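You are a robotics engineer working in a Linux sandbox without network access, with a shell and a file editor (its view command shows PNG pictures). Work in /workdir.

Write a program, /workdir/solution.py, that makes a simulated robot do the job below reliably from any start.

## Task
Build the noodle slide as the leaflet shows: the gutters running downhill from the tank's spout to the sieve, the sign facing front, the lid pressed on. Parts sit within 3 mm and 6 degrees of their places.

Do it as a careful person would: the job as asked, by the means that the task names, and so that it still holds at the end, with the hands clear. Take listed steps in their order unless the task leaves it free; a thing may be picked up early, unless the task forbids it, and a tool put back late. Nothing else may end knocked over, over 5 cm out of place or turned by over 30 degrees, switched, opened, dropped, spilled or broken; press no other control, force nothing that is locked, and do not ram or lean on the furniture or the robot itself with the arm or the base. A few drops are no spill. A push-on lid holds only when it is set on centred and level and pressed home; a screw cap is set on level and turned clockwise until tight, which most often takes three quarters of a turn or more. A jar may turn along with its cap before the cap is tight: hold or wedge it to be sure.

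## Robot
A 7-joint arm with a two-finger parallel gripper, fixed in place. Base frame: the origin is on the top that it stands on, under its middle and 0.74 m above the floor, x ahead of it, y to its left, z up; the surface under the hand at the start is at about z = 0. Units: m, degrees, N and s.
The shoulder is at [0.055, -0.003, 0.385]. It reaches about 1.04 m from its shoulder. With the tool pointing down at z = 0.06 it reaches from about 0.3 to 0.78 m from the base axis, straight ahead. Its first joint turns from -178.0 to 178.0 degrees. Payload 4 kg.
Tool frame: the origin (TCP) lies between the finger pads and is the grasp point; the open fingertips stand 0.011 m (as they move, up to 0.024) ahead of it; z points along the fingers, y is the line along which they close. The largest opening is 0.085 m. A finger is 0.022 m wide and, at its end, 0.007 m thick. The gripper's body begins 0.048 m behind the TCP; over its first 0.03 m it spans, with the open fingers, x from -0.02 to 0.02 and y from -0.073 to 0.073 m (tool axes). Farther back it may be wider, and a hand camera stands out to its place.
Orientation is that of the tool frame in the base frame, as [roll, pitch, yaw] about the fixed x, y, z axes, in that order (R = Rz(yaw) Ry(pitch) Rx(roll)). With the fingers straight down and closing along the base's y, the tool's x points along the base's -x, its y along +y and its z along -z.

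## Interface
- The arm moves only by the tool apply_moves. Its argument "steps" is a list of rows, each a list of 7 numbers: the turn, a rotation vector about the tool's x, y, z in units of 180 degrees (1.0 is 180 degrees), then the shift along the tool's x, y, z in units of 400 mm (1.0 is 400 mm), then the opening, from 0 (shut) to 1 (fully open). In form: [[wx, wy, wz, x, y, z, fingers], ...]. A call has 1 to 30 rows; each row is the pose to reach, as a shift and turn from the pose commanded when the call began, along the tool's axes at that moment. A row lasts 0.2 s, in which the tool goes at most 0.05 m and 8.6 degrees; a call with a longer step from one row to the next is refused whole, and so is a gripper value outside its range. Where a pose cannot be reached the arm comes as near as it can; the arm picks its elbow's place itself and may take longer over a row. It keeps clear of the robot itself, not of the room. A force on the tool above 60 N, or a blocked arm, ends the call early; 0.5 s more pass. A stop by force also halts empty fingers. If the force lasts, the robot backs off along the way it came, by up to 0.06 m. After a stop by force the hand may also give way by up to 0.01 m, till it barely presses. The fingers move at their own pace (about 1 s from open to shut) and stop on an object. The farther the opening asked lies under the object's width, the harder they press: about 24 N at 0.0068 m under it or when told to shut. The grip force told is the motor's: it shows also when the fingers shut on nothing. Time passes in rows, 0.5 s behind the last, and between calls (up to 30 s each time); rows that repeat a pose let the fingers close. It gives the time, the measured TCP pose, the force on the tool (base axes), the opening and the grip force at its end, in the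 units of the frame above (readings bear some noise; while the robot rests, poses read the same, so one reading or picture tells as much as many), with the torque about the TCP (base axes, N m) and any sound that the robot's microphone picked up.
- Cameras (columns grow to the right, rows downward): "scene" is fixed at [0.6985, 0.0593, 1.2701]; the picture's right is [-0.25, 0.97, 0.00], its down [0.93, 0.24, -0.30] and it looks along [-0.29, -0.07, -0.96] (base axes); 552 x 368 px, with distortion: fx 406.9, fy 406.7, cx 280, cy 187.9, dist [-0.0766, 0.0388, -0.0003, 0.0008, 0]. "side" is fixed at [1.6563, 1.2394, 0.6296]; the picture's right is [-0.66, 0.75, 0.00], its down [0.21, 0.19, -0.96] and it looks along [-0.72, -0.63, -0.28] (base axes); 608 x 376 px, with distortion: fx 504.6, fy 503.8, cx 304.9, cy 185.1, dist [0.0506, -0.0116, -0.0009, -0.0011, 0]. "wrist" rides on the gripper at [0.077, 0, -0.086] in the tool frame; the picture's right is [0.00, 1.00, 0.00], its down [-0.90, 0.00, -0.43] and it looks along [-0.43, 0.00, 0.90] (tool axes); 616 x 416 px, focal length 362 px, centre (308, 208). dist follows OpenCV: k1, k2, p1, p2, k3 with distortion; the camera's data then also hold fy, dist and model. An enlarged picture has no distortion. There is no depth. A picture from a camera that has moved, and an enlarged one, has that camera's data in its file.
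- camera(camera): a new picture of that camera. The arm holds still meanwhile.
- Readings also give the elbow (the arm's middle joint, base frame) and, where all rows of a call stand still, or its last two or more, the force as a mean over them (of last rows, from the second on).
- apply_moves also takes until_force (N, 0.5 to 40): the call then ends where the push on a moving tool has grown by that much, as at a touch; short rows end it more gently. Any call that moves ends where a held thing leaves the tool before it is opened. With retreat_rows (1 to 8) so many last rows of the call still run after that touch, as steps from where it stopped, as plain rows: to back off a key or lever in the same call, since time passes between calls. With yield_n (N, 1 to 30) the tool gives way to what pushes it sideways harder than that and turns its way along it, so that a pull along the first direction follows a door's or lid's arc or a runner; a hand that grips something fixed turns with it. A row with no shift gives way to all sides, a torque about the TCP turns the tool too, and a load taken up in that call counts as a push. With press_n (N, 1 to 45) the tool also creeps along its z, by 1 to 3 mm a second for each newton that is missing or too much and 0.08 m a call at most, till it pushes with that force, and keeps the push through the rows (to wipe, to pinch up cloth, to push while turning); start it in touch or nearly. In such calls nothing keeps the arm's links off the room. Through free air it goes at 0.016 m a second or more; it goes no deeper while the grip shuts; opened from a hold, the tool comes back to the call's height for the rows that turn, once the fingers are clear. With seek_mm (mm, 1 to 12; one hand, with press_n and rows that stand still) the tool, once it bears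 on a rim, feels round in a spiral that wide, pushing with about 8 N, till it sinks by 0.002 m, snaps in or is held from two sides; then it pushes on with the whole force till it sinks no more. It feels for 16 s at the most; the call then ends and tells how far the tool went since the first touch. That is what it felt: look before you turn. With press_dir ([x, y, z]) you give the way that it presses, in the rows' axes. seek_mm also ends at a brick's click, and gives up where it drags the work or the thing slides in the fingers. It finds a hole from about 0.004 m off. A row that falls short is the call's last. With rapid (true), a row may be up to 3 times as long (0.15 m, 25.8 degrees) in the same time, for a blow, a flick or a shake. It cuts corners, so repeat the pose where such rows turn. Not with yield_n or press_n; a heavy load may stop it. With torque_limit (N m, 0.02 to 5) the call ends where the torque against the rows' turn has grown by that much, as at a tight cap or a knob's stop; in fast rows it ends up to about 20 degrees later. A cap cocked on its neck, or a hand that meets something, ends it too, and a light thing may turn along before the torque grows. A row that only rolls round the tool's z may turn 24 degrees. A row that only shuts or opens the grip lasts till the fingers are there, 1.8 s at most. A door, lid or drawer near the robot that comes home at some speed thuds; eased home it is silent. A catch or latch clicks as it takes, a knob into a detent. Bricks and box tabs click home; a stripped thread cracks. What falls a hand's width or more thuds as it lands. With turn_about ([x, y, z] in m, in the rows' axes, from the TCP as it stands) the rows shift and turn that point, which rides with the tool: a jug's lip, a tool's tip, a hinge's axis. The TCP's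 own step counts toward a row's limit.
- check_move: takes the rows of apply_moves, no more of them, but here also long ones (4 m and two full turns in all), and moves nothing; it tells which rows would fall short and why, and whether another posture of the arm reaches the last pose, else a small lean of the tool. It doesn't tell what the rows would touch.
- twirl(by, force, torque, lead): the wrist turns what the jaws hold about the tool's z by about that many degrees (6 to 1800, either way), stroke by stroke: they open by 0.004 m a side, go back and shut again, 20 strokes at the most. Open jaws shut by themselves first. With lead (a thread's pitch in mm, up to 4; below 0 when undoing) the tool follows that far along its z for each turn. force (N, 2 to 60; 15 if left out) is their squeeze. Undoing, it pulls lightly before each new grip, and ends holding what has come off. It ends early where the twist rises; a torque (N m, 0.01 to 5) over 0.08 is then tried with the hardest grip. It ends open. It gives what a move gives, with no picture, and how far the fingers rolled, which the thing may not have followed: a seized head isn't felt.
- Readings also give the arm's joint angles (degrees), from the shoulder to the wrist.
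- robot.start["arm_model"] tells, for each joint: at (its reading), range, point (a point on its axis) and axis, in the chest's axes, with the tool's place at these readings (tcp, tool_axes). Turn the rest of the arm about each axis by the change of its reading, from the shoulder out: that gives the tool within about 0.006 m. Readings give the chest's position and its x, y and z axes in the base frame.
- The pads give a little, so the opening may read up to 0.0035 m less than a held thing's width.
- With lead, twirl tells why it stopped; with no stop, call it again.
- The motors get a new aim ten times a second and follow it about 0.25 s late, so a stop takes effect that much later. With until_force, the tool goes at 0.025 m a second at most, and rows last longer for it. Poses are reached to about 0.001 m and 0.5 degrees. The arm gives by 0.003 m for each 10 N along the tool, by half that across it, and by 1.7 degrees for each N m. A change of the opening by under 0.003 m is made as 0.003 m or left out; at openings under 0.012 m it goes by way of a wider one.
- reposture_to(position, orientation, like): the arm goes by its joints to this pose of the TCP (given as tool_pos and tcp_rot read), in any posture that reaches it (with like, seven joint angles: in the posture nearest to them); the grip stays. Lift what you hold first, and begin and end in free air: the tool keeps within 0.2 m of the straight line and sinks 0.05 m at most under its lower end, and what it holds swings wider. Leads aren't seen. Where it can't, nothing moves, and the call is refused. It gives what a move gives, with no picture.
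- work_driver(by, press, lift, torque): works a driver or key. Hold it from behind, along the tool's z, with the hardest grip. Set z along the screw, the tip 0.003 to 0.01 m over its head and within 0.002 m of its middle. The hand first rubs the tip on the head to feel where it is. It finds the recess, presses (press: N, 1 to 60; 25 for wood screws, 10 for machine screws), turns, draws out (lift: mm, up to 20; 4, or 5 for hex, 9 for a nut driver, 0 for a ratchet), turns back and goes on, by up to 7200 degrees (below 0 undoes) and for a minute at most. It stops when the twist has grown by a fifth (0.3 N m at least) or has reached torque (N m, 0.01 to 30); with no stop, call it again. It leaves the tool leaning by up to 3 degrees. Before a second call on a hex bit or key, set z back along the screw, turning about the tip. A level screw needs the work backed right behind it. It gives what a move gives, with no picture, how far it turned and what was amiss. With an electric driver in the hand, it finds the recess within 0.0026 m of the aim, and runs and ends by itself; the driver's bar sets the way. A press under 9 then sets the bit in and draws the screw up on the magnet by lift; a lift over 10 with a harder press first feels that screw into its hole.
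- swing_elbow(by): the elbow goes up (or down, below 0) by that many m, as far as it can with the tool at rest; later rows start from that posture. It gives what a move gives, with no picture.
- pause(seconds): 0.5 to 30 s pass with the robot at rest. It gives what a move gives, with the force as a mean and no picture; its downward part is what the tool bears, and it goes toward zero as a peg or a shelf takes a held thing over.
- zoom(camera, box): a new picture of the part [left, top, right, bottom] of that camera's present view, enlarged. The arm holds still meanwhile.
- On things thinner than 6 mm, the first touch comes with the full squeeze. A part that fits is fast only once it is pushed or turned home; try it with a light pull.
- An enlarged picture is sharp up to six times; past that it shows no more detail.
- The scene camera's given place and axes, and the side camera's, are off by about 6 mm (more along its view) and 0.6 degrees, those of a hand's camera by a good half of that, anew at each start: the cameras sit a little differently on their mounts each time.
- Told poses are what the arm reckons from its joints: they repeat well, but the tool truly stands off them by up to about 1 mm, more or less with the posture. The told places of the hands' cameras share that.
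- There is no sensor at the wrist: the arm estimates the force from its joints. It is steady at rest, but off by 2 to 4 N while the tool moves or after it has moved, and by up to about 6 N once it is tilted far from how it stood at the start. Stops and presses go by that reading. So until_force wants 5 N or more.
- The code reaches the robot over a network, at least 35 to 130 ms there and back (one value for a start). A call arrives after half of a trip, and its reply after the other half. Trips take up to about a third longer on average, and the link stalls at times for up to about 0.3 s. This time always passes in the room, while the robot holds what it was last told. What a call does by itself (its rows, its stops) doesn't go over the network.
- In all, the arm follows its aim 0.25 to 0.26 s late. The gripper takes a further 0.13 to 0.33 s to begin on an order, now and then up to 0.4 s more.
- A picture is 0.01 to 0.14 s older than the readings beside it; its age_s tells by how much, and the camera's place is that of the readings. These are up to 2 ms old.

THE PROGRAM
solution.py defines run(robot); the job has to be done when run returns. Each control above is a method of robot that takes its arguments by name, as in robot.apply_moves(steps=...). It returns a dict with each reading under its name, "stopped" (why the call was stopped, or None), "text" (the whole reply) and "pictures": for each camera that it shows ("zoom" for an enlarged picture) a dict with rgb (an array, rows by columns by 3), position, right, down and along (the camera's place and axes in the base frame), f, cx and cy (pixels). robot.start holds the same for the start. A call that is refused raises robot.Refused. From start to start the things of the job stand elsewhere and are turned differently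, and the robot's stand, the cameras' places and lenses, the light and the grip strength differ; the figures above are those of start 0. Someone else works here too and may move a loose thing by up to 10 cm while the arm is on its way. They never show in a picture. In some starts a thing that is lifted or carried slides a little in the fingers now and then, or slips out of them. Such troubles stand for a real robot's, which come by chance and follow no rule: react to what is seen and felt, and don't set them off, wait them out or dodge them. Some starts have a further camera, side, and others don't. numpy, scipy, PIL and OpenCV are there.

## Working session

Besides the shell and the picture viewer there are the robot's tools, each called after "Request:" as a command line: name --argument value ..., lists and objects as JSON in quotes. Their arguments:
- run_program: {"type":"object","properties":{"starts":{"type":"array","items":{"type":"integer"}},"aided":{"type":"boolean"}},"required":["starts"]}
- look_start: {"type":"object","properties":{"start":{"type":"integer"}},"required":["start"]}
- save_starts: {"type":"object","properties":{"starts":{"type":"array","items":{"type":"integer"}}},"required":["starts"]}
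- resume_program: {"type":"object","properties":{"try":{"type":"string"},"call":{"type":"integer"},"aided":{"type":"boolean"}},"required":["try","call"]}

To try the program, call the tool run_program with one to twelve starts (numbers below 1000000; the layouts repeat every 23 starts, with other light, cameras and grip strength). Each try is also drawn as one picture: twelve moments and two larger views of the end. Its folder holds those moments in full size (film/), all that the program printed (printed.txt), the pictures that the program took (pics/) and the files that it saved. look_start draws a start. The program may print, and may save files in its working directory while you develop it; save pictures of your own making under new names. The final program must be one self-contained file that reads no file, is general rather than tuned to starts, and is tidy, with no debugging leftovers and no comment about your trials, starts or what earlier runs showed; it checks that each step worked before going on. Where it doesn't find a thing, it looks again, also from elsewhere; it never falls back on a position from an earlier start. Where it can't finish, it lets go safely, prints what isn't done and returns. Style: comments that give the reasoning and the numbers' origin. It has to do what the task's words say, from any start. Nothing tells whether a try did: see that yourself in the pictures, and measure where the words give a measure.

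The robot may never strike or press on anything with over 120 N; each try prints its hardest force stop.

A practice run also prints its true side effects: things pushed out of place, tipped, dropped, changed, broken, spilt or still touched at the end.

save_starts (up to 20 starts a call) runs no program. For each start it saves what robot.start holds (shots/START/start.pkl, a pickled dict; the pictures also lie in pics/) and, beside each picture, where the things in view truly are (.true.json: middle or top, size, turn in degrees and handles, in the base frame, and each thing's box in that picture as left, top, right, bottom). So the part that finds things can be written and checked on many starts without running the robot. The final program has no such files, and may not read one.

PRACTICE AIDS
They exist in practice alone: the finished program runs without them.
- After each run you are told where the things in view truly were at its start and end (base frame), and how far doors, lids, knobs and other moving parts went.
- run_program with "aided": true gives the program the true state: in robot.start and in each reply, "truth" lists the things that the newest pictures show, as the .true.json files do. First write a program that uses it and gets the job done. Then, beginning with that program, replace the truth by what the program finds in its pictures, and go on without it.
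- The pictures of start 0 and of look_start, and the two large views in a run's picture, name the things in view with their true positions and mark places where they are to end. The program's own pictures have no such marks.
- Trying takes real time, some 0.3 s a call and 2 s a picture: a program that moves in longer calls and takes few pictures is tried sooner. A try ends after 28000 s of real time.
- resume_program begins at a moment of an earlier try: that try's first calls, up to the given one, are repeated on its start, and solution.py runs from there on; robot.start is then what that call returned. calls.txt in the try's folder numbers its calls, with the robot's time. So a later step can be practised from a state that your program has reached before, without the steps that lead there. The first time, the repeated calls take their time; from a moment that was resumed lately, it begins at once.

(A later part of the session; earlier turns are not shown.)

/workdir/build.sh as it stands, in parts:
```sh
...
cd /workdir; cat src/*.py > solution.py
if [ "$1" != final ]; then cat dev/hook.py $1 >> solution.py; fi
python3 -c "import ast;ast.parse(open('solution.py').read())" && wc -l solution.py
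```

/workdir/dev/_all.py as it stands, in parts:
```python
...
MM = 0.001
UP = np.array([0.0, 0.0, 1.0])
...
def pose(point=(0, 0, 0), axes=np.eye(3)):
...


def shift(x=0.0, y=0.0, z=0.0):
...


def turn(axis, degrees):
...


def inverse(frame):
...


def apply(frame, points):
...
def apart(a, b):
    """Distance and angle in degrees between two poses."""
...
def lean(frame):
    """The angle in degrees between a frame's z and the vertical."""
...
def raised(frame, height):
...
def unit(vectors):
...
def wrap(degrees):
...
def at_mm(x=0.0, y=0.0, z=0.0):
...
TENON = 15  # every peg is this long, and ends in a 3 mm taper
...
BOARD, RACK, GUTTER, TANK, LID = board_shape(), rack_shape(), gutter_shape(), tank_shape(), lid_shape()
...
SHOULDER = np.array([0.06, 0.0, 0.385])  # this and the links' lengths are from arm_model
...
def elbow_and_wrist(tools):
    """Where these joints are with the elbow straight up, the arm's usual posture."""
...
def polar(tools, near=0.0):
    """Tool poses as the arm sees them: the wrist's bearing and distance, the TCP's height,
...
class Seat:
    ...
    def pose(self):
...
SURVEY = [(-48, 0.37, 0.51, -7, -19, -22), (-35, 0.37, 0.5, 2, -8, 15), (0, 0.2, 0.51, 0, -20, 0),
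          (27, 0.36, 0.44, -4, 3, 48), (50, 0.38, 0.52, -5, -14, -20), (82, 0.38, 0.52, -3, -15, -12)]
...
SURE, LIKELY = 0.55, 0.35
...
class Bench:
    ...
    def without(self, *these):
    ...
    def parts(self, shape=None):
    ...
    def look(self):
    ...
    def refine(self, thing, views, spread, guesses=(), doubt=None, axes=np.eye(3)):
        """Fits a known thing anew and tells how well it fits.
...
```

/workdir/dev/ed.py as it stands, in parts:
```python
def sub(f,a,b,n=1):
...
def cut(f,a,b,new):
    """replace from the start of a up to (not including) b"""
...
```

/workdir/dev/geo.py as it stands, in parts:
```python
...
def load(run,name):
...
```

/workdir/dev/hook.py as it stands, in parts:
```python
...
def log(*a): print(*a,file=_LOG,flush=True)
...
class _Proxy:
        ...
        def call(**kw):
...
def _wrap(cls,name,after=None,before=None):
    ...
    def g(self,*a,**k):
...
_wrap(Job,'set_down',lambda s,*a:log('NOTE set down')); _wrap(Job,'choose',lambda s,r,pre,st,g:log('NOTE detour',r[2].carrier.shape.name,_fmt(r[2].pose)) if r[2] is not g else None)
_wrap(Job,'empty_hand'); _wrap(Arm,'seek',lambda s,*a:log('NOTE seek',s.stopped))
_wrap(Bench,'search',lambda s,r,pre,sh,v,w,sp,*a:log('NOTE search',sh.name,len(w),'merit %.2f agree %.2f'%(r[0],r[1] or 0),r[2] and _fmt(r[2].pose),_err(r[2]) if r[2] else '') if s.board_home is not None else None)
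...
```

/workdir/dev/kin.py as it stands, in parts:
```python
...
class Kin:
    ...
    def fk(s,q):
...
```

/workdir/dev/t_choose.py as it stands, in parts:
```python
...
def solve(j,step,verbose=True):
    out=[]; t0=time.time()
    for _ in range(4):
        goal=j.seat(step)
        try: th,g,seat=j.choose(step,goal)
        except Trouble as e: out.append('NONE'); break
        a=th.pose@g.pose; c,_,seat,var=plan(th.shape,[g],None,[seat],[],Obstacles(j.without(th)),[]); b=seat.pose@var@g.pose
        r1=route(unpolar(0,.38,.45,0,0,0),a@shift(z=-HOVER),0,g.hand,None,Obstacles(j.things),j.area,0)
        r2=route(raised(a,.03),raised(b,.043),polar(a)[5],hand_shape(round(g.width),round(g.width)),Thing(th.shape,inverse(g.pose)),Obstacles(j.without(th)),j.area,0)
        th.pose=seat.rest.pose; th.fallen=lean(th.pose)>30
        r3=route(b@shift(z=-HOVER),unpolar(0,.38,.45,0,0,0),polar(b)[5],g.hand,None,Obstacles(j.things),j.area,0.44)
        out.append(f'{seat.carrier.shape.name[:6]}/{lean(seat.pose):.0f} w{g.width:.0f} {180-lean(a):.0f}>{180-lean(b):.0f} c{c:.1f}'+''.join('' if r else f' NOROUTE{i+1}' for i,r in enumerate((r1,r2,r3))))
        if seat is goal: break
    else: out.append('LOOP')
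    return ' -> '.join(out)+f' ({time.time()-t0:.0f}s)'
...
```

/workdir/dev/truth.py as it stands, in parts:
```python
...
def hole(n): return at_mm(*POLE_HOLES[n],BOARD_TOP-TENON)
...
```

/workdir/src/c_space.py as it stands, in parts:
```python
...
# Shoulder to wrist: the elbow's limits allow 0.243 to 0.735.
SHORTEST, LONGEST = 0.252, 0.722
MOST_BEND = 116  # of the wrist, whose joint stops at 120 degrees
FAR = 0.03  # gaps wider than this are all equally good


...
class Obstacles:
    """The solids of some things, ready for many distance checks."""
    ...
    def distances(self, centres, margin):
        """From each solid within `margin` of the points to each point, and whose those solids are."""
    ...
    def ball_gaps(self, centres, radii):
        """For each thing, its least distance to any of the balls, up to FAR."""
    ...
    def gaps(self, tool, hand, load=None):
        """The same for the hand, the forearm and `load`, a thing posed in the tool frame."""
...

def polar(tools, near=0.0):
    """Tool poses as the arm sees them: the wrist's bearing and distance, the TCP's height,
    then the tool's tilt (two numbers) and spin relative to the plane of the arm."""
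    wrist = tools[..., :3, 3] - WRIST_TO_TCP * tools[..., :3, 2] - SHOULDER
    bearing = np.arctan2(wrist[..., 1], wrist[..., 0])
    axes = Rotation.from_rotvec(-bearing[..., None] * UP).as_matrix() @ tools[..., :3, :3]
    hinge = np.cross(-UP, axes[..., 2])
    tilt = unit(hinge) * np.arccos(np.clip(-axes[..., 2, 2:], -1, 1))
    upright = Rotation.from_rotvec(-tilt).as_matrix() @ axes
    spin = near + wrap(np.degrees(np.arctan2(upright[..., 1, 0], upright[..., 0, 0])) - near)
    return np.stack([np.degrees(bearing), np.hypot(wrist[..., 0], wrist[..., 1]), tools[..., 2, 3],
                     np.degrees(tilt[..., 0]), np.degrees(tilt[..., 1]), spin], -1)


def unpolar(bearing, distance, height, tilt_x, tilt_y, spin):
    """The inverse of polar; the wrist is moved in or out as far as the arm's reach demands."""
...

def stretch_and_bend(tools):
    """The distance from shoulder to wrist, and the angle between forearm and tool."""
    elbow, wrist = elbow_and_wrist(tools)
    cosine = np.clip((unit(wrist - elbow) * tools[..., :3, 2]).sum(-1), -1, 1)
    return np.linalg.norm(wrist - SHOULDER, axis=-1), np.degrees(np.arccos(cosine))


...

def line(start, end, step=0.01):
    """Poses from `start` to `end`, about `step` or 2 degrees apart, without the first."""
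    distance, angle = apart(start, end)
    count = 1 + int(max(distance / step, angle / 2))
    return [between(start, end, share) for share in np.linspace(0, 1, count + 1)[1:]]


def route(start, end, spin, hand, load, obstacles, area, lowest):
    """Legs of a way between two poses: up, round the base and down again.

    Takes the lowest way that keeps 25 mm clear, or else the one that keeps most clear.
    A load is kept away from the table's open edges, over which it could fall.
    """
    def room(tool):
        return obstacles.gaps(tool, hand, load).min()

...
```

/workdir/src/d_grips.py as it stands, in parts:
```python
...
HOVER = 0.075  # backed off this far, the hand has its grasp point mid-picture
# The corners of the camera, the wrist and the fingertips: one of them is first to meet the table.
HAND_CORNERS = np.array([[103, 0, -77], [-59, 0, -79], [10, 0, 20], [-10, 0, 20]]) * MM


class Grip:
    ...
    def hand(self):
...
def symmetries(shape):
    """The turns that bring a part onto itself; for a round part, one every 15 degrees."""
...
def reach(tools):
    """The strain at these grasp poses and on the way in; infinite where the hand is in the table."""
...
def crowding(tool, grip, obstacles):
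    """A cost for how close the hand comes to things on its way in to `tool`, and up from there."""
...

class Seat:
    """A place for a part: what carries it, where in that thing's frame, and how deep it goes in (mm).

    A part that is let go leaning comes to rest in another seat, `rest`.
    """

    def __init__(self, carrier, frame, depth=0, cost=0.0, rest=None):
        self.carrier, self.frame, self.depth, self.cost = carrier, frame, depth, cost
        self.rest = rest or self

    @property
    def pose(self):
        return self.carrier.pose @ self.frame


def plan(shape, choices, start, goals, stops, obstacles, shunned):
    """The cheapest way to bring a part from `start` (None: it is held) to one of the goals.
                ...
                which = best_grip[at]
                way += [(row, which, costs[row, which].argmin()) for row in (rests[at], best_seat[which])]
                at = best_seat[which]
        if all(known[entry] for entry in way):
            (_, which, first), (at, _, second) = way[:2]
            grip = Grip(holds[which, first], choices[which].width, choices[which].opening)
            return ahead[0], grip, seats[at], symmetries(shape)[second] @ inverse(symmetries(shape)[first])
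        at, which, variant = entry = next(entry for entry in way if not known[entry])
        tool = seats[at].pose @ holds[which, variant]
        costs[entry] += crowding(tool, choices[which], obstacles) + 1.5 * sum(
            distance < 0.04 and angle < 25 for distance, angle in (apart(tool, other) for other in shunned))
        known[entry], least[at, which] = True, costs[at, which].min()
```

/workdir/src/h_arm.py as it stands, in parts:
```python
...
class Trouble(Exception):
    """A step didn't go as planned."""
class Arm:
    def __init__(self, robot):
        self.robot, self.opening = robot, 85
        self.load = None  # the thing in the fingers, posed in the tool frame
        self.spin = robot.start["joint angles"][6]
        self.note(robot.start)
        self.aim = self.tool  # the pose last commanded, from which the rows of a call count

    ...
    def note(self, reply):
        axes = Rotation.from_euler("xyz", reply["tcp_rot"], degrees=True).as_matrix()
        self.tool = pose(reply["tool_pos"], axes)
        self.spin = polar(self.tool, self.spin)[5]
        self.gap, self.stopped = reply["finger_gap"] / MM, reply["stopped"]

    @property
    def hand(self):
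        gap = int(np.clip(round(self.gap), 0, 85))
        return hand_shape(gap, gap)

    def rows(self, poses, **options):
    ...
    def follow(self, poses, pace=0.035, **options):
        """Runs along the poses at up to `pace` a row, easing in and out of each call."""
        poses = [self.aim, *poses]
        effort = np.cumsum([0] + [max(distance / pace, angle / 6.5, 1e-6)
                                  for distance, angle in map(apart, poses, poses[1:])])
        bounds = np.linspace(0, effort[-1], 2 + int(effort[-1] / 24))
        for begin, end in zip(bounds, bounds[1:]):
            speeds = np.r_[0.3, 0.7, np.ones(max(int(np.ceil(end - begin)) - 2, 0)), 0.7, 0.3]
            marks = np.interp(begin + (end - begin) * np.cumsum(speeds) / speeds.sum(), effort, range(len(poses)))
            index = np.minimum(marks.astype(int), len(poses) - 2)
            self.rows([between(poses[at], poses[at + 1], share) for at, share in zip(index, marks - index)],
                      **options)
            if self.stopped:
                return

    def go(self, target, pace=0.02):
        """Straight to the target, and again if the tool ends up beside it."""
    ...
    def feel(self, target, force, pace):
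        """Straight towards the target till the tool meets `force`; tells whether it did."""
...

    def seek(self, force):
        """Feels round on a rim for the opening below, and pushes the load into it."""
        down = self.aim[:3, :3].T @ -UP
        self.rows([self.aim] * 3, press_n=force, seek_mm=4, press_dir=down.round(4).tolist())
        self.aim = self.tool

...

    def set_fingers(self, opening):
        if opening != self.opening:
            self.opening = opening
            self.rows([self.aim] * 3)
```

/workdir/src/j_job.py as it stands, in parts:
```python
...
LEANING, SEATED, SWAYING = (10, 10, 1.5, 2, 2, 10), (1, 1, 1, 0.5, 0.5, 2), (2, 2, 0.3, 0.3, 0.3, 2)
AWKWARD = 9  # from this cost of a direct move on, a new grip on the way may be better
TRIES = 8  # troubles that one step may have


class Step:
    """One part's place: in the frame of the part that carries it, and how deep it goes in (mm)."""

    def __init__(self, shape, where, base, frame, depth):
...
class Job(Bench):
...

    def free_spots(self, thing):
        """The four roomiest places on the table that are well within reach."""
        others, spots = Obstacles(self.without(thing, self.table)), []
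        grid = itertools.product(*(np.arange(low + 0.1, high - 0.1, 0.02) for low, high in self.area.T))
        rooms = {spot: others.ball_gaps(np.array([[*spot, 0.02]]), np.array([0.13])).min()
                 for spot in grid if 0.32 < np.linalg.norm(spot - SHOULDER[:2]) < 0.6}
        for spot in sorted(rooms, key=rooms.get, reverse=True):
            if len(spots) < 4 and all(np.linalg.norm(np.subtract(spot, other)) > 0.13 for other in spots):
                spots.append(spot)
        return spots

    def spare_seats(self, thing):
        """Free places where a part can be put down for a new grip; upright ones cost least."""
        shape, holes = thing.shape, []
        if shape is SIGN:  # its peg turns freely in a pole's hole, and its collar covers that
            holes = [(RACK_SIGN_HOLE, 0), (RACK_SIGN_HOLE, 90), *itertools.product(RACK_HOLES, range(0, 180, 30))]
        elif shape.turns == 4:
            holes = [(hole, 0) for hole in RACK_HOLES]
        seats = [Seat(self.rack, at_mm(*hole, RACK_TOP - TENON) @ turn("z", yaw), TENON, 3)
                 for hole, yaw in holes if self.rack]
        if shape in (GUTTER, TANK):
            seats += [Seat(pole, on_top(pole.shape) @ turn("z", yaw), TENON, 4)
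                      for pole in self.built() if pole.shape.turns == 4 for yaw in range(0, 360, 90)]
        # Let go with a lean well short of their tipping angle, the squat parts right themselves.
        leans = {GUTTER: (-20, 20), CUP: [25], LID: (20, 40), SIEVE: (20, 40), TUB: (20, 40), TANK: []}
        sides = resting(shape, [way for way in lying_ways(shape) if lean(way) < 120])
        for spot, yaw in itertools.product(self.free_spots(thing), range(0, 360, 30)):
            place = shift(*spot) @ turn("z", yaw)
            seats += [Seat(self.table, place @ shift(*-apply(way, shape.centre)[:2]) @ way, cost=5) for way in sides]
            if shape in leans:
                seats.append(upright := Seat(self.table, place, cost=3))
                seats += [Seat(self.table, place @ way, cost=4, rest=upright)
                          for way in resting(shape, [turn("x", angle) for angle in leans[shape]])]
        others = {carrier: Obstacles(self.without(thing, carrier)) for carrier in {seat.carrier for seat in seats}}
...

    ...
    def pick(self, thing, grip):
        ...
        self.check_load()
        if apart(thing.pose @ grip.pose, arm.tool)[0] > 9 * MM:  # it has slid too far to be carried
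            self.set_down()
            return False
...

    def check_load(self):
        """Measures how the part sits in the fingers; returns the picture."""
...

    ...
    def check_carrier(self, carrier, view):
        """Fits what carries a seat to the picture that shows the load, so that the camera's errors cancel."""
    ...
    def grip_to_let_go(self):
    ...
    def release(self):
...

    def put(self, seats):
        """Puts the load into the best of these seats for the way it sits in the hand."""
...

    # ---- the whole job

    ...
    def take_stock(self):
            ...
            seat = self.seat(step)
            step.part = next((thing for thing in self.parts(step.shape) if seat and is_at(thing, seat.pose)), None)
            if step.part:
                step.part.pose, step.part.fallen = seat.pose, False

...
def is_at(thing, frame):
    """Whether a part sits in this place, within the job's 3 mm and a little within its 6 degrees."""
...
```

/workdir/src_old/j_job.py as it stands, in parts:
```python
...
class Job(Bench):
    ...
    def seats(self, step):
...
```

```bash
cd /workdir && cat dev/lib.py dev/rep.py | head -90; cat > dev/t_joints.py <<'E'
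from rep import *
from kin import Kin
import re,pickle
def joints(tools):
    elbow, wrist = elbow_and_wrist(tools)
    forearm=unit(wrist-elbow); x,y,z=np.moveaxis(tools[...,:3,:3],-1,0)
    side=unit(np.cross(UP,wrist-SHOULDER)); hinge=np.cross(forearm,z); ahead=(forearm*z).sum(-1)
    return np.degrees([np.arctan2(np.linalg.norm(hinge,axis=-1),ahead),np.arctan2((hinge*side).sum(-1),ahead),np.arctan2((hinge*x).sum(-1),-(hinge*y).sum(-1))])
for name,a,b in [('017_start1',425,612),('017_start3',385,437)]:
    k=Kin(pickle.load(open(f'/workdir/shots/{name[9:]}/start.pkl','rb'))); last=None
    for l in open(f'/workdir/runs/{name}/log.txt'):
        m=re.match(r'  #(\d+).* q \[(.*?)\]',l)
        if m and a<=int(m.group(1))<=b:
            q=np.array(m.group(2).split(),float)
            if last is not None and np.abs(q-last).max()<25: continue
            last=q; p,R,P,A=k.fk(q); T=pose(p,R); e,w=elbow_and_wrist(T)
            print(m.group(1),q.astype(int),'model bend/in/roll',joints(T).round().astype(int),'polar',polar(T).round(2)[[1,2]],polar(T)[3:].round().astype(int),'elbow off',round(np.linalg.norm(P[3]-e),2))
E
export OMP_NUM_THREADS=1 OPENBLAS_NUM_THREADS=1; cd dev && python t_joints.py
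```

```text
"""Loads the source sections into one namespace for offline work."""
import glob,sys
sys.path.insert(0,'/workdir/dev')
def source(upto='z'):
    return ''.join(open(f).read() for f in sorted(glob.glob('/workdir/src/*.py')) if f.split('/')[-1][0]<=upto)
open('/workdir/dev/_all.py','w').write(source())
from _all import *
import pickle,json,time
np.set_printoptions(precision=4,suppress=True,linewidth=170)
from vis import *
SH={s.name:s for s in [BOARD,RACK,GUTTER,TANK,LID,SIGN,CUP,TUB,SIEVE,LEAFLET,STAND,*POLES.values()]}
class Run:
    def __init__(s,name):
        s.dir=sorted(glob.glob(f'/workdir/runs/{name}*'))[0]; s.S=pickle.load(open(s.dir+'/state.pkl','rb')); s.files=[f for f in sorted(glob.glob(s.dir+'/pics/*_wrist.png'),key=lambda f:int(f.split('/')[-1].split('_')[0])) if '/000_' not in f]
        s.files=s.files[-len(s.S):]; s.calls=[x['call'] for x in s.S]; s.final=s.S[-1]['after']
    def things(s,snap):
        a=s.final['area']; R=room_shape(*(a.T.ravel()*1000))[:2]
        return R+[Thing(SH[n],p.copy()) for n,p in snap['things'] if n in SH]
    def view(s,call,mount=None):
        i=s.calls.index(call); x=s.S[i]; p=json.load(open(s.files[i][:-3]+'json')); p={k:np.array(v) if isinstance(v,list) else v for k,v in p.items()}; p['rgb']=cv2.imread(s.files[i])[:,:,::-1]
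        g=int(np.clip(round(x['gap']),0,85)); v=View(p,Thing(hand_shape(g,g),x['tool']),s.final['mount'].copy() if mount is None else mount).balance(s.final['tone']); v.rgb=p['rgb']; v.told=x['told']; v.state=x
        return v
    def show(s,call,which='after',scale=1):
        v=s.view(call); W=s.things(v.state[which]); 
        if v.state['load'] and which=='before':
            t=min((t for t in W if t.shape.name==v.state['load'][0]),key=lambda t:0); 
        im=draw(v,W[3:],W,scale); cv2.putText(im,str(call),(5,18),0,.6,(0,255,255),1); return im
def world_at(r,call):
    """best known poses of all things in that picture"""
    v=r.view(call); i=r.calls.index(call); survey=len(v.state['before']['things'])<5 or i<9
    W=r.things(r.S[9]['before'] if survey else v.state['before']); shown=[]
    for name,pre,post,q in ([] if survey else v.state['fits']):
        t=shown[0] if shown else min((t for t in W if t.shape.name==name),key=lambda t:np.linalg.norm(t.pose[:3,3]-pre[:3,3]))
        if not shown and v.state['load'] and v.state.get('after'):
            A=r.things(v.state['after']); c=[k for k,t in enumerate(W) if t.shape.name==name]; t=W[max(c,key=lambda k:np.abs(A[k].pose-W[k].pose).max()-10*np.linalg.norm(A[k].pose[:3,3]-post[:3,3]))]
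        t.pose=post; shown=[t]
    return v,W,shown
def fitted(r,call,scale=1):
    v=r.view(call); W=r.things(v.state['before']); shown=[]
    for name,pre,post,q in v.state['fits']:
        t=min((t for t in W if t.shape.name==name),key=lambda t:np.linalg.norm(t.pose[:3,3]-pre[:3,3])); t.pose=post; shown.append(t)
    im=draw(v,W[3:],W,scale); cv2.putText(im,f'{call} '+' '.join(f'{f[3]:.2f}' for f in v.state['fits']),(5,18),0,.6,(0,255,255),1); return im
if __name__=='__main__':
    r=Run(sys.argv[2]); calls=[int(a) for a in sys.argv[3:]]
    if not calls: print(r.calls); sys.exit()
    montage([fitted(r,min(r.calls,key=lambda c:abs(c-k))) for k in calls],f'/workdir/view/{sys.argv[1]}.png',2 if len(calls) in (2,4) else 3,1.25 if len(calls) in (1,2,4) else .85)
425 [ 54  37 -22  92  -1  57 -73] model bend/in/roll [ 59  58 -60] polar [0.49 0.24] [ 14   5 -69] elbow off 0.07
436 [ 24  22 -18  87  -1  80 -41] model bend/in/roll [ 80  80 -35] polar [0.45 0.38] [  7   9 -37] elbow off 0.04
439 [ 50  11 -31  77  10  79 -43] model bend/in/roll [ 78  78 -37] polar [0.38 0.52] [ -3 -15 -37] elbow off 0.04
445 [  9   7 -11  93   5  83  21] model bend/in/roll [83 83 22] polar [0.36 0.44] [-4  3 23] elbow off 0.01
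448 [ -8 -16   1 104   0  72 -24] model bend/in/roll [ 72  72 -24] polar [0.2  0.51] [  0 -20 -24] elbow off 0.01
454 [-29   8  32  84   1  70 -43] model bend/in/roll [ 70  70 -49] polar [0.37 0.51] [ -7 -19 -47] elbow off 0.02
457 [  2  16  10 101   1  53 -54] model bend/in/roll [ 53  53 -58] polar [0.4  0.34] [ -4 -10 -55] elbow off 0.01
458 [ 44  29  -8 126   9  26 -74] model bend/in/roll [ 26  26 -65] polar [0.34 0.16] [  0   0 -65] elbow off 0.03
462 [ 28  44 -35 126  58  27  10] model bend/in/roll [15 15 70] polar [0.34 0.11] [ 1  0 66] elbow off 0.13
466 [ 43  38 -11 132  38  11 -42] model bend/in/roll [ 9  9 -4] polar [0.31 0.1 ] [ 0 -2 -4] elbow off 0.04
475 [ 16  13 -43 118  12  51 -18] model bend/in/roll [50 50 -5] polar [0.31 0.3 ] [ 0 -2 -5] elbow off 0.06
476 [-33  20 -13 104   5  54   1] model bend/in/roll [54 54  6] polar [0.4 0.3] [ 0 -3  6] elbow off 0.03
477 [-72  42   3  64  -3  72  15] model bend/in/roll [72 72 13] polar [0.58 0.3 ] [ 1 -2 13] elbow off 0.0
478 [-71  58   3  76  -4  44  16] model bend/in/roll [44 44 13] polar [0.58 0.08] [ 0 -2 13] elbow off 0.0
480 [-71  40   6  42  -4  96  14] model bend/in/roll [96 96 12] polar [0.58 0.44] [ 0 -2 12] elbow off 0.0
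481 [-43   8   2  82   7  71 -10] model bend/in/roll [ 71  71 -11] polar [0.37 0.51] [ -7 -19  -9] elbow off 0.0
484 [-38   8  -8  82  -1  82  27] model bend/in/roll [82 82 28] polar [0.37 0.5 ] [ 2 -8 28] elbow off 0.01
490 [  5   9 -30  92   8  84  56] model bend/in/roll [83 83 61] polar [0.36 0.44] [-4  3 61] elbow off 0.03
493 [ 29  11 -32  76  12  80 -14] model bend/in/roll [79 79 -8] polar [0.38 0.53] [ -5 -15  -8] elbow off 0.04
499 [ -4  32  -7  84   6  57 -37] model bend/in/roll [ 57  57 -34] polar [0.5 0.3] [ -1  -7 -33] elbow off 0.02
500 [-66  59  15  68 -16  54 -51] model bend/in/roll [ 53  53 -61] polar [0.61 0.11] [  0  -1 -61] elbow off 0.04
503 [-77  60 -12  67  13  55  48] model bend/in/roll [54 54 56] polar [0.61 0.1 ] [ 0  1 56] elbow off 0.04
507 [-100   64  -22  128    8  -50   28] model bend/in/roll [  55  -53 -177] polar [0.32 0.07] [ 18 -43  21] elbow off 0.12
516 [-99  39 -27 120   2 -20  22] model bend/in/roll [ 25 -21 162] polar [0.37 0.23] [ 16 -44  19] elbow off 0.09
517 [-19  49 -13  85  16  92   2] model bend/in/roll [90 90  9] polar [0.54 0.23] [-11  43  13] elbow off 0.05
547 [ 64  54 -32  76  16 116 -14] model bend/in/roll [113 113   5] polar [0.57 0.31] [-6 59  6] elbow off 0.1
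551 [ 60  60 -33  95  27  78 -19] model bend/in/roll [72 71  4] polar [0.5  0.13] [-5 41  8] elbow off 0.13
561 [ 67  59 -33  70  24 102 -11] model bend/in/roll [97 97  7] polar [0.6  0.22] [-6 42  8] elbow off 0.11
562 [ 59  32 -41  68  18 108  -6] model bend/in/roll [105 105  10] polar [0.5  0.44] [-3 21 10] elbow off 0.09
563 [ 54  18 -34  68  13  90 -32] model bend/in/roll [ 89  89 -23] polar [0.42 0.52] [ -2  -7 -23] elbow off 0.06
570 [ 10   8 -15  93   6  83  33] model bend/in/roll [83 83 35] polar [0.36 0.44] [-4  4 36] elbow off 0.02
573 [-10 -16  -4 104  -2  72 -10] model bend/in/roll [ 72  72 -13] polar [0.2  0.51] [  0 -20 -13] elbow off 0.01
579 [-30   7  26  83   2  70 -31] model bend/in/roll [ 70  70 -35] polar [0.37 0.52] [ -6 -20 -34] elbow off 0.01
583 [  4   5  -1 106   5  59 -54] model bend/in/roll [ 59  59 -54] polar [0.33 0.39] [ -4 -10 -52] elbow off 0.01
584 [ 48  14 -30 129  11  40 -85] model bend/in/roll [ 39  39 -73] polar [0.28 0.24] [  0   1 -73] elbow off 0.05
593 [ 41   0 -32 112   0  68 -72] model bend/in/roll [ 68  68 -73] polar [0.29 0.38] [  0   0 -73] elbow off 0.0
594 [-20   4   2 108   0  68 114] model bend/in/roll [ 68  68 114] polar [0.32 0.38] [  0   0 114] elbow off 0.0
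595 [-21  19   2 126  -1  35 115] model bend/in/roll [ 35  35 114] polar [0.32 0.22] [  0   0 114] elbow off 0.0
606 [ -25   86 -102   94   85  101  176] model bend/in/roll [  45   45 -125] polar [0.49 0.18] [   1    0 -126] elbow off 0.4
386 [-58  55  32  76 -31  57 -24] model bend/in/roll [ 52  52 -45] polar [0.58 0.14] [  0  -1 -45] elbow off 0.09
393 [-10  16  34 103 -10  63 -49] model bend/in/roll [ 62  62 -60] polar [0.39 0.34] [  0  -1 -60] elbow off 0.05
394 [ 27  16  14  92  -4  72 -78] model bend/in/roll [ 72  72 -82] polar [0.42 0.38] [  0   0 -82] elbow off 0.02
402 [  60   26   21  100   33   71 -126] model bend/in/roll [  76   72 -133] polar [0.44 0.35] [ -39   14 -116] elbow off 0.04
411 [-19  32   8 106  12  25 -47] model bend/in/roll [ 26  24 -56] polar [0.43 0.22] [-10 -18 -38] elbow off 0.02
412 [-74  49   8 124  28 -46 -11] model bend/in/roll [ 43 -41 177] polar [0.36 0.15] [ 18 -47  22] elbow off 0.03
419 [ -92    5   -9  117  123  -21 -108] model bend/in/roll [22 12 73] polar [0.3  0.43] [ 20 -45  24] elbow off 0.01
420 [   7   10   58   84  175  -71 -167] model bend/in/roll [71 71  2] polar [0.37 0.51] [ -7 -19   3] elbow off 0.05
423 [  29   13   72   84  164  -85 -125] model bend/in/roll [82 82 40] polar [0.37 0.5 ] [ 2 -8 40] elbow off 0.08
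426 [  92   34  144  105  145  -91 -129] model bend/in/roll [72 72  1] polar [0.2  0.51] [  0 -19   1] elbow off 0.27
429 [ 98  31 101  94 155 -92 -68] model bend/in/roll [84 84 73] polar [0.36 0.44] [-4  3 73] elbow off 0.21
432 [ 104   50  125   79  120 -112 -121] model bend/in/roll [79 79  5] polar [0.38 0.52] [ -4 -15   5] elbow off 0.32
```

```bash
cd /workdir && cp -r src src_018 && cat > /tmp/e1.py <<'E'
import sys; sys.path.insert(0,'/workdir/dev')
from ed import *
f='src/c_space.py'
sub(f,'''SHORTEST, LONGEST = 0.252, 0.722
MOST_BEND = 116  # of the wrist, whose joint stops at 120 degrees
FAR = 0.03  # gaps wider than this are all equally good
''','''SHORTEST, LONGEST = 0.25, 0.724
MOST_BEND, MOST_ROLL = 114, 168  # the wrist's last two joints stop at 117 and 175 degrees
FAR = 0.03  # gaps wider than this are all equally good
STRIDE = np.array([2.5, 0.02, 0.02, 4, 4, 8])  # in each of polar's numbers, some 20 mm of movement
''')
sub(f,'def polar(tools, near=0.0):','def polar(tools):')
sub(f,'''    spin = near + wrap(np.degrees(np.arctan2(upright[..., 1, 0], upright[..., 0, 0])) - near)
''','''    spin = np.degrees(np.arctan2(upright[..., 1, 0], upright[..., 0, 0]))
''')
cut(f,'def stretch_and_bend','def line(','''def wrist_angles(tools):
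    """The wrist's bend, the part of it that is towards the base, and the last joint's roll."""
    elbow, wrist = elbow_and_wrist(tools)
    forearm, (x, y, z) = unit(wrist - elbow), np.moveaxis(tools[..., :3, :3], -1, 0)
    hinge, ahead = np.cross(forearm, z), (forearm * z).sum(-1)
    return np.degrees([np.arctan2(np.linalg.norm(hinge, axis=-1), ahead),
                       np.arctan2((hinge * unit(np.cross(UP, wrist - SHOULDER))).sum(-1), ahead),
                       np.arctan2((hinge * x).sum(-1), -(hinge * y).sum(-1))])


def leeways(tools):
    """How far the arm is from its limits: in its stretch (mm), the wrist's two stops and its roll.

    One of those stops is the straight wrist: passing it, the wrist may flip over.
    """
    span = np.linalg.norm(elbow_and_wrist(tools)[1] - SHOULDER, axis=-1)
    (bend, inward, roll), spin = wrist_angles(tools), polar(tools)[..., 5]
    roll = np.maximum(np.abs(spin), np.abs(spin + wrap(roll - spin)))
    return np.array([np.minimum(span - SHORTEST, LONGEST - span) / MM, MOST_BEND - bend, inward,
                     MOST_ROLL - roll])


def strain(tools):
    """A cost for awkward tool poses, infinite for those out of reach."""
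    stretch, _, inward, roll = spare = leeways(tools)
    bearing, _, _, tilt_x, tilt_y, spin = np.moveaxis(np.abs(polar(tools)), -1, 0)
    # Some 45 degrees before the roll's end, the arm starts to swing its elbow sideways.
    cost = (np.hypot(tilt_x, tilt_y) / 40 + tilt_x / 80 + spin / 300 + np.maximum(48 - roll, 0) / 12
            + np.maximum(20 - inward, 0) / 20 + np.maximum(30 - stretch, 0) / 30)
    return np.where((spare.min(0) > 3) & (bearing < 135), cost, np.inf)


''')
cut(f,'def route(',None,'''def stations(first, last, stride=STRIDE):
    return np.linspace(first, last, 2 + int(np.abs((last - first) / stride).max()))


def wander(first, last, passable):
    """The corners of a way between two polar poses: trees of random moves grow from both till they meet."""
    def grow(tree, target):
        way = tree[np.linalg.norm(([way[-1] for way in tree] - target) / STRIDE, axis=1).argmin()]
        ways = [way + [point] for point in itertools.takewhile(
            lambda point: passable(unpolar(*point)[None]), stations(way[-1], target, STRIDE / 2)[1:])]
        tree += ways
        return ways[-1] if ways else way

    low, high = np.minimum(first, last) - 6 * STRIDE, np.maximum(first, last) + 6 * STRIDE
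    high[2], trees, random = 0.6, ([[first]], [[last]]), np.random.default_rng(0)
    for order in (1, -1) * 200:
        ours, theirs = trees[::order]
        way = grow(ours, random.uniform(low, high))
        rest = grow(theirs, way[-1])
        if np.allclose(way[-1], rest[-1]):
            return (way + rest[-2::-1])[::order]
    return None


def route(start, end, hand, load, obstacles, area, lowest):
    """Legs of a way between two poses: up, round the base and down again.

    Takes the lowest such way that keeps 25 mm clear, or else 12 mm, or else any way that keeps 8 mm.
    A load is kept away from the table's open edges, over which it could fall.
    """
    def passable(tools, margin=0.008):
        # Close to either end, the way needn't be roomier than that end is.
        return (leeways(tools).T > least_leeways).all() and all(
            (obstacles.gaps(tool, hand, load) >= np.minimum(margin, np.minimum(
                *(gaps + 4 * margin * apart(tool, at)[0] for at, gaps in ends)))).all() for tool in tools)

    def arc(level, bulge):
        numbers = stations(first, last)
        numbers[:, 1] += bulge * np.sin(np.linspace(0, np.pi, len(numbers)))
        numbers[:, 2] = np.linspace(max(level, first[2]), max(level, last[2]), len(numbers))
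        return np.array([unpolar(*row) for row in numbers])

    def risk(bulge):
        x, y, _ = (arc(0, bulge) @ load.pose)[:, :3, 3].T
        to_edge = np.min([area[1, 0] - x, y - area[0, 1], area[1, 1] - y], 0)
        return 2.5 * np.maximum(0.18 - to_edge, 0).mean()

    first, last = polar(start), polar(end)
    ends = [(tool, obstacles.gaps(tool, hand, load) - MM) for tool in (start, end)]
    least_leeways = np.minimum(leeways(np.array([start, end])).min(1), 0) - 1
    bulges = {bulge: 0.5 * abs(bulge) + (risk(bulge) if load else 0)
              for bulge in (0, 0.04, -0.04, 0.08, -0.08, -0.13, 0.16)}
    levels = np.arange(max(min(first[2], last[2]), lowest), 0.64, 0.03)
    ways = sorted(itertools.product(levels, bulges), key=lambda way: way[0] + bulges[way[1]])
    for margin, way in itertools.product((0.025, 0.012), ways):
        tools = arc(*way)
        passed = [*tools[1:-1], *line(start, tools[0], 0.02), *line(end, tools[-1], 0.02)]
        if passable(np.array(passed), margin):
            return [line(start, tools[0]), list(tools[1:]), line(tools[-1], end)]
    corners = wander(first, last, passable)
    return corners and [[unpolar(*row) for row in stations(a, b, STRIDE / 2)]
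                        for a, b in zip(corners, corners[1:])]
''')

f='src/d_grips.py'
sub(f,'''HAND_CORNERS = np.array([[103, 0, -77], [-59, 0, -79], [10, 0, 20], [-10, 0, 20]]) * MM
''','''HAND_CORNERS = np.array([[103, 0, -77], [-59, 0, -79], [10, 0, 20], [-10, 0, 20]]) * MM
LENS = np.array([77, 0, -86]) * MM  # along x, it sees from 4 degrees to -55 degrees off the tool's z
''')
sub(f,'''class Seat:''','''def hidden(point, tool, obstacles):
    """Whether the hand camera can't see this point."""
    x, _, z = apply(inverse(tool), point) - LENS
    sight = np.linspace(apply(tool, LENS), point, 25)[:-2]
    return (not -52 < np.degrees(np.arctan2(x, z)) < 1
            or obstacles.distances(sight, 0.01)[0].min(initial=1) < 3 * MM)


class Seat:''')
sub(f,'''        tool = seats[at].pose @ holds[which, variant]
        costs[entry] += crowding(tool, choices[which], obstacles) + 1.5 * sum(
            distance < 0.04 and angle < 25 for distance, angle in (apart(tool, other) for other in shunned))
''','''        part, tool = seats[at].pose @ symmetries(shape)[variant], seats[at].pose @ holds[which, variant]
        costs[entry] += crowding(tool, choices[which], obstacles) + 1.5 * sum(
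            distance < 0.04 and angle < 25 for distance, angle in (apart(tool, other) for other in shunned))
        # The camera has to see the part and, above all, the end of it that goes into a seat.
        costs[entry] += 2 * hidden(apply(part, shape.centre), tool, obstacles)
        costs[entry] += 6 * (seats[at].depth == TENON and hidden(apply(part, 0.03 * UP), tool, obstacles))
''')

f='src/h_arm.py'
sub(f,'''        self.spin = robot.start["joint angles"][6]
''','''        self.snapped = False  # whether a snap has been heard
''')
sub(f,'''        self.spin = polar(self.tool, self.spin)[5]
        self.gap, self.stopped = reply["finger_gap"] / MM, reply["stopped"]
''','''        self.gap, self.stopped = reply["finger_gap"] / MM, reply["stopped"]
        self.snapped |= "snap" in reply["text"]
        # Routes take it that the elbow is up and that the wrist's joints haven't wound round.
        _, _, _, _, swivel, bend, roll = np.abs(reply["joint angles"])
        self.wound = (swivel > 110 and bend > 30 or roll > 172
                      or np.linalg.norm(reply["elbow"] - elbow_and_wrist(self.tool)[0]) > 0.25)
''')
sub(f,'''            if self.stopped:
                return
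''','''            if self.aim is self.tool:  # stopped, or fallen short
                return
''')
cut(f,'    def seek(','    def set_fingers','''    def run_route(self, target, things, area, lowest=0.0):
        legs = route(self.aim, target, self.hand, self.load, Obstacles(things), area, lowest)
        if legs is None:
            raise Trouble("there is no clear way")
        for leg in legs:
            if len(leg) > 1:
                self.follow(leg, 0.025 if self.load else 0.035)
                if apart(self.tool, leg[-1])[0] > 0.02:
                    raise Trouble("the arm doesn't get there")

    def unwind(self, things, area):
        """Back to the usual posture by the joints. The tool may swing wide, so this is done high up."""
        bearing, distance, height, *angles = polar(self.aim)
        if height < 0.45:
            self.run_route(unpolar(bearing, distance, 0.48, *angles), things, area)
        bearing = float(np.clip(bearing, -50, 50))
        tool = unpolar(bearing, 0.4, 0.52, 0, 0, 0)
        self.call("reposture_to", position=tool[:3, 3].tolist(), like=[bearing, 20, 0, 65, 0, 95, 0],
                  orientation=Rotation.from_matrix(tool[:3, :3]).as_euler("xyz", degrees=True).tolist())
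        self.aim = self.tool

    def travel(self, target, things, area, lowest=0.0):
        if self.wound and not self.load:
            self.unwind(things, area)
        self.run_route(target, things, area, lowest)
        self.go(target)

''')

f='src/j_job.py'
cut(f,'    def free_spots','    def spare_seats','''    def free_spots(self, thing):
        """The four best places on the table: roomy, well within reach and away from the edges."""
        def worth(spot):
            room = others.ball_gaps(np.array([[*spot, 0.02]]), np.array([0.13])).min()
            return room + 0.15 * min(np.abs(self.area - spot).min(), 0.22)

        others, spots = Obstacles(self.without(thing, self.table)), []
        grid = itertools.product(*(np.arange(low + 0.1, high - 0.1, 0.02) for low, high in self.area.T))
        in_reach = [spot for spot in grid if 0.32 < np.linalg.norm(spot - SHOULDER[:2]) < 0.6]
        for spot in sorted(in_reach, key=worth, reverse=True):
            if len(spots) < 4 and all(np.linalg.norm(np.subtract(spot, other)) > 0.13 for other in spots):
                spots.append(spot)
        return spots

''')
sub(f,'''        if apart(thing.pose @ grip.pose, arm.tool)[0] > 9 * MM:  # it has slid too far to be carried
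''','''        if self.slid(9):  # too far to be carried
''')
sub(f,'''    def check_load(self):''','''    def slid(self, limit):
        """Whether the load has moved by over `limit` mm between the pads, or by twice as many degrees."""
        distance, angle = apart(self.arm.load.pose @ self.grip.pose, np.eye(4))
        return distance > limit * MM or angle > 2 * limit

    def check_load(self):''')
cut(f,'    def put(self','    # ---- the whole job','''    def line_up(self, seat, offset, height):
        """Brings the load `height` over its seat, by looking and correcting; returns its place there."""
        arm, thing = self.arm, self.held
        for _ in range(4):
            self.check_carrier(seat.carrier, self.check_load())
            place = seat.pose @ offset
            tool, others = place @ inverse(arm.load.pose), Obstacles(self.without(thing))
            if np.isinf(reach(tool[None])[0] + crowding(tool, self.grip_to_let_go(), others)):
                raise Trouble("the hand can't put it there as it holds it")
            distance, angle = apart(raised(place, height), thing.pose)
            arm.go(raised(tool, height))
            if distance < 2 * MM and angle < 1:
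                break
        return place

    def push_home(self, seat, place):
        """Lowers the load till it bears on something; tells whether it got as far as `place`."""
        def short():
            return (arm.tool @ arm.load.pose - place)[2, 3] / MM

        arm, pegged = self.arm, seat.depth == TENON
        tool, arm.snapped = place @ inverse(arm.load.pose), False
        # A peg's taper needs a push to draw it in. On top of a pole that push could twist the part
        # out of the fingers, so there it waits till the taper is known to be in the hole.
        on_pole = seat.carrier.shape.turns == 4
        arm.feel(raised(tool, -0.012), 14 if pegged and not on_pole else 8, 0.002)
        if on_pole and 2.5 < short() < TENON - 1:
            arm.feel(raised(tool, -0.012), 14, 0.002)
        if not seat.depth:
            return True
        if self.held.shape is LID:  # its plug rests in the mouth 3 mm high; push fits take up to 30 N
            for force in (35, 40):
                if short() < 5.5 and not arm.snapped:
                    arm.feel(raised(tool, -0.025), force, 0.002)
            return arm.snapped
        if short() < -2.5:  # it has slid up between the pads, so the hand's height tells nothing
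            self.check_load()
        return short() < (4 if pegged else 2.5)

    def put(self, seats):
        """Puts the load into the best of these seats for the way it sits in the hand."""
        arm, thing = self.arm, self.held
        way = plan(thing.shape, [self.grip_to_let_go()], None, seats, [], Obstacles(self.without(thing)),
                   self.shunned)
        if not way:
            raise Trouble("the hand can't put it there as it holds it")
        seat, variant = way[2:]
        above, tool = (seat.depth + 6) * MM, seat.pose @ variant @ inverse(arm.load.pose)
        self.shunned[-1:] = [tool]
        # It stops short by more than the part is likely to have slid on the way.
        arm.travel(raised(tool, above + 0.022), self.without(thing), self.area)
        for x, y, yaw in OFFSETS:
            place = self.line_up(seat, at_mm(x, y) @ turn("z", yaw) @ variant, above)
            if self.push_home(seat, place):
                break
            arm.go(raised(arm.aim, max(above + 0.005 - (arm.aim @ arm.load.pose - place)[2, 3], 0.01)), 0.008)
            if self.slid(12):
                raise Trouble("it has twisted in the fingers")
        else:
            raise Trouble("it doesn't go in")
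        self.release()
        thing.pose, thing.fallen, thing.close_up = seat.rest.pose, lean(seat.rest.pose) > 10, False
        if seat.carrier is not self.table:
            view = self.look()
            self.check_carrier(seat.carrier, view)
            thing.pose = seat.pose
            if self.refine(thing, [view], SEATED) < LIKELY or not is_at(thing, seat.pose):
                raise Trouble("it isn't in its place")
            thing.pose = seat.pose

''')
sub(f,'''TRIES = 8  # troubles that one step may have
''','''TRIES = 8  # troubles that one step may have
# Where a part is offered to its seat, try after try: x and y in mm, and the turn in degrees.
# The tapers catch 2 mm, and a square peg has to be within some 3 degrees of its hole.
OFFSETS = [(0, 0, 0), (0, 0, 0), (0, 0, 5), (0, 0, -5), (2.2, 0, 0), (-2.2, 0, 0), (0, 2.2, 0), (0, -2.2, 0),
           (0, 0, 10), (0, 0, -10)]
''')
sub(f,'''            step.part = next((thing for thing in self.parts(step.shape) if seat and is_at(thing, seat.pose)), None)
''','''            fast = seat and (step.shape is not LID or self.arm.snapped)  # a loose lid looks much the same
            step.part = next((part for part in self.parts(step.shape) if fast and is_at(part, seat.pose)), None)
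''')
f='dev/hook.py'
sub(f,"_wrap(Arm,'seek',lambda s,*a:log('NOTE seek',s.stopped))","_wrap(Arm,'unwind',lambda s,*a:log('NOTE unwind'))\n_wander=wander\ndef wander(*a):\n    r=_wander(*a); log('NOTE wander',r and len(r)); return r")
f='dev/t_choose.py'
sub(f,"a@shift(z=-HOVER),0,g.hand","a@shift(z=-HOVER),g.hand"); sub(f,"polar(a)[5],",""); sub(f,"polar(b)[5],","")
sub(f,"'' if r else f' NOROUTE{i+1}'","(f' W{i+1}:{len(r)}' if len(r)!=3 else '') if r else f' NOROUTE{i+1}'")
E
python /tmp/e1.py && ./build.sh && export OMP_NUM_THREADS=1 OPENBLAS_NUM_THREADS=1 && cd dev && python - <<'E'
from lib import *
for n in range(12):
    s=pickle.load(open(f'/workdir/shots/{n}/start.pkl','rb')); print(n,s['joint angles'],s['tool_pos'])
for x in SURVEY:
    print([leeways(unpolar(*x+np.array([8,0,0,0,0,25])*k)).round().min() for k in (0,1,-1)])
E
(python t_choose.py sign 015_start0 015_start2 015_start3 > /tmp/a.txt &  python t_choose.py sign 015_start4 016_start1 017_start3 > /tmp/b.txt; wait; cat /tmp/a.txt /tmp/b.txt)
```

```text
1903 solution.py
0 [-61.3, 31.3, 3.0, 80.7, -1.7, 68.0, -115.6] [0.2927, -0.4548, 0.3166]
1 [-7.1, 30.0, -44.0, 87.7, 21.5, 71.1, 140.0] [0.4879, 0.1641, 0.3425]
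2 [-53.9, 32.1, 3.7, 83.6, -2.2, 64.3, -122.0] [0.3437, -0.4209, 0.2949]
3 [-58.6, 18.5, 4.1, 92.2, -1.4, 69.4, -116.9] [0.2647, -0.3758, 0.3635]
4 [-18.9, 32.3, -53.8, 92.3, 27.4, 69.6, 139.7] [0.4871, 0.1172, 0.3266]
5 [-10.8, 21.6, -45.7, 98.3, 16.6, 67.0, 140.6] [0.427, 0.1551, 0.3475]
6 [-50.1, 18.5, 3.6, 95.6, -1.2, 66.0, -125.8] [0.3154, -0.3345, 0.346]
7 [-23.3, 38.2, -55.8, 86.7, 32.3, 72.5, 143.4] [0.5295, 0.076, 0.3179]
8 [-0.5, 30.0, 36.8, 84.4, -18.4, 71.7, -140.6] [0.5081, -0.1924, 0.3369]
9 [-4.5, 35.4, -42.3, 85.5, 24.8, 68.6, 138.4] [0.5146, 0.1743, 0.3087]
10 [-46.9, 20.8, 4.6, 95.4, -1.8, 63.8, -128.0] [0.3377, -0.3315, 0.3293]
11 [15.6, 32.9, -25.9, 80.1, 14.6, 70.4, 137.3] [0.4925, 0.2613, 0.3258]
[np.float64(43.0), np.float64(43.0), np.float64(43.0)]
[np.float64(31.0), np.float64(31.0), np.float64(31.0)]
[np.float64(42.0), np.float64(42.0), np.float64(42.0)]
[np.float64(31.0), np.float64(31.0), np.float64(31.0)]
[np.float64(35.0), np.float64(35.0), np.float64(35.0)]
[np.float64(36.0), np.float64(36.0), np.float64(36.0)]
015_start0 rack/0 w40 17>75 c8.8 -> board/0 w40 15>15 c0.5 (2s) | lid tank/0 w18 0>0 c0.7 (1s)
015_start2 table/92 w40 13>12 c6.7 W2:4 W3:2 -> rack/0 w40 17>75 c5.5 -> board/0 w40 15>15 c0.5 (9s) | lid tank/0 w18 0>0 c0.7 (1s)
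015_start3 rack/0 w40 18>75 c8.8 W3:5 -> board/0 w11 0>0 c1.1 (2s) | lid tank/0 w18 0>0 c0.7 (0s)
015_start4 table/90 w11 0>0 c5.3 -> board/0 w11 30>60 c2.7 W2:10 W3:6 (8s) | lid tank/0 w18 0>0 c0.7 (1s)
016_start1 board/0 w40 15>15 c0.5 (0s) | lid tank/0 w18 0>0 c0.6 (1s)
017_start3 rack/0 w40 17>75 c8.8 W3:5 -> board/0 w11 0>0 c1.1 (2s) | lid tank/0 w18 0>0 c0.7 (0s)
```

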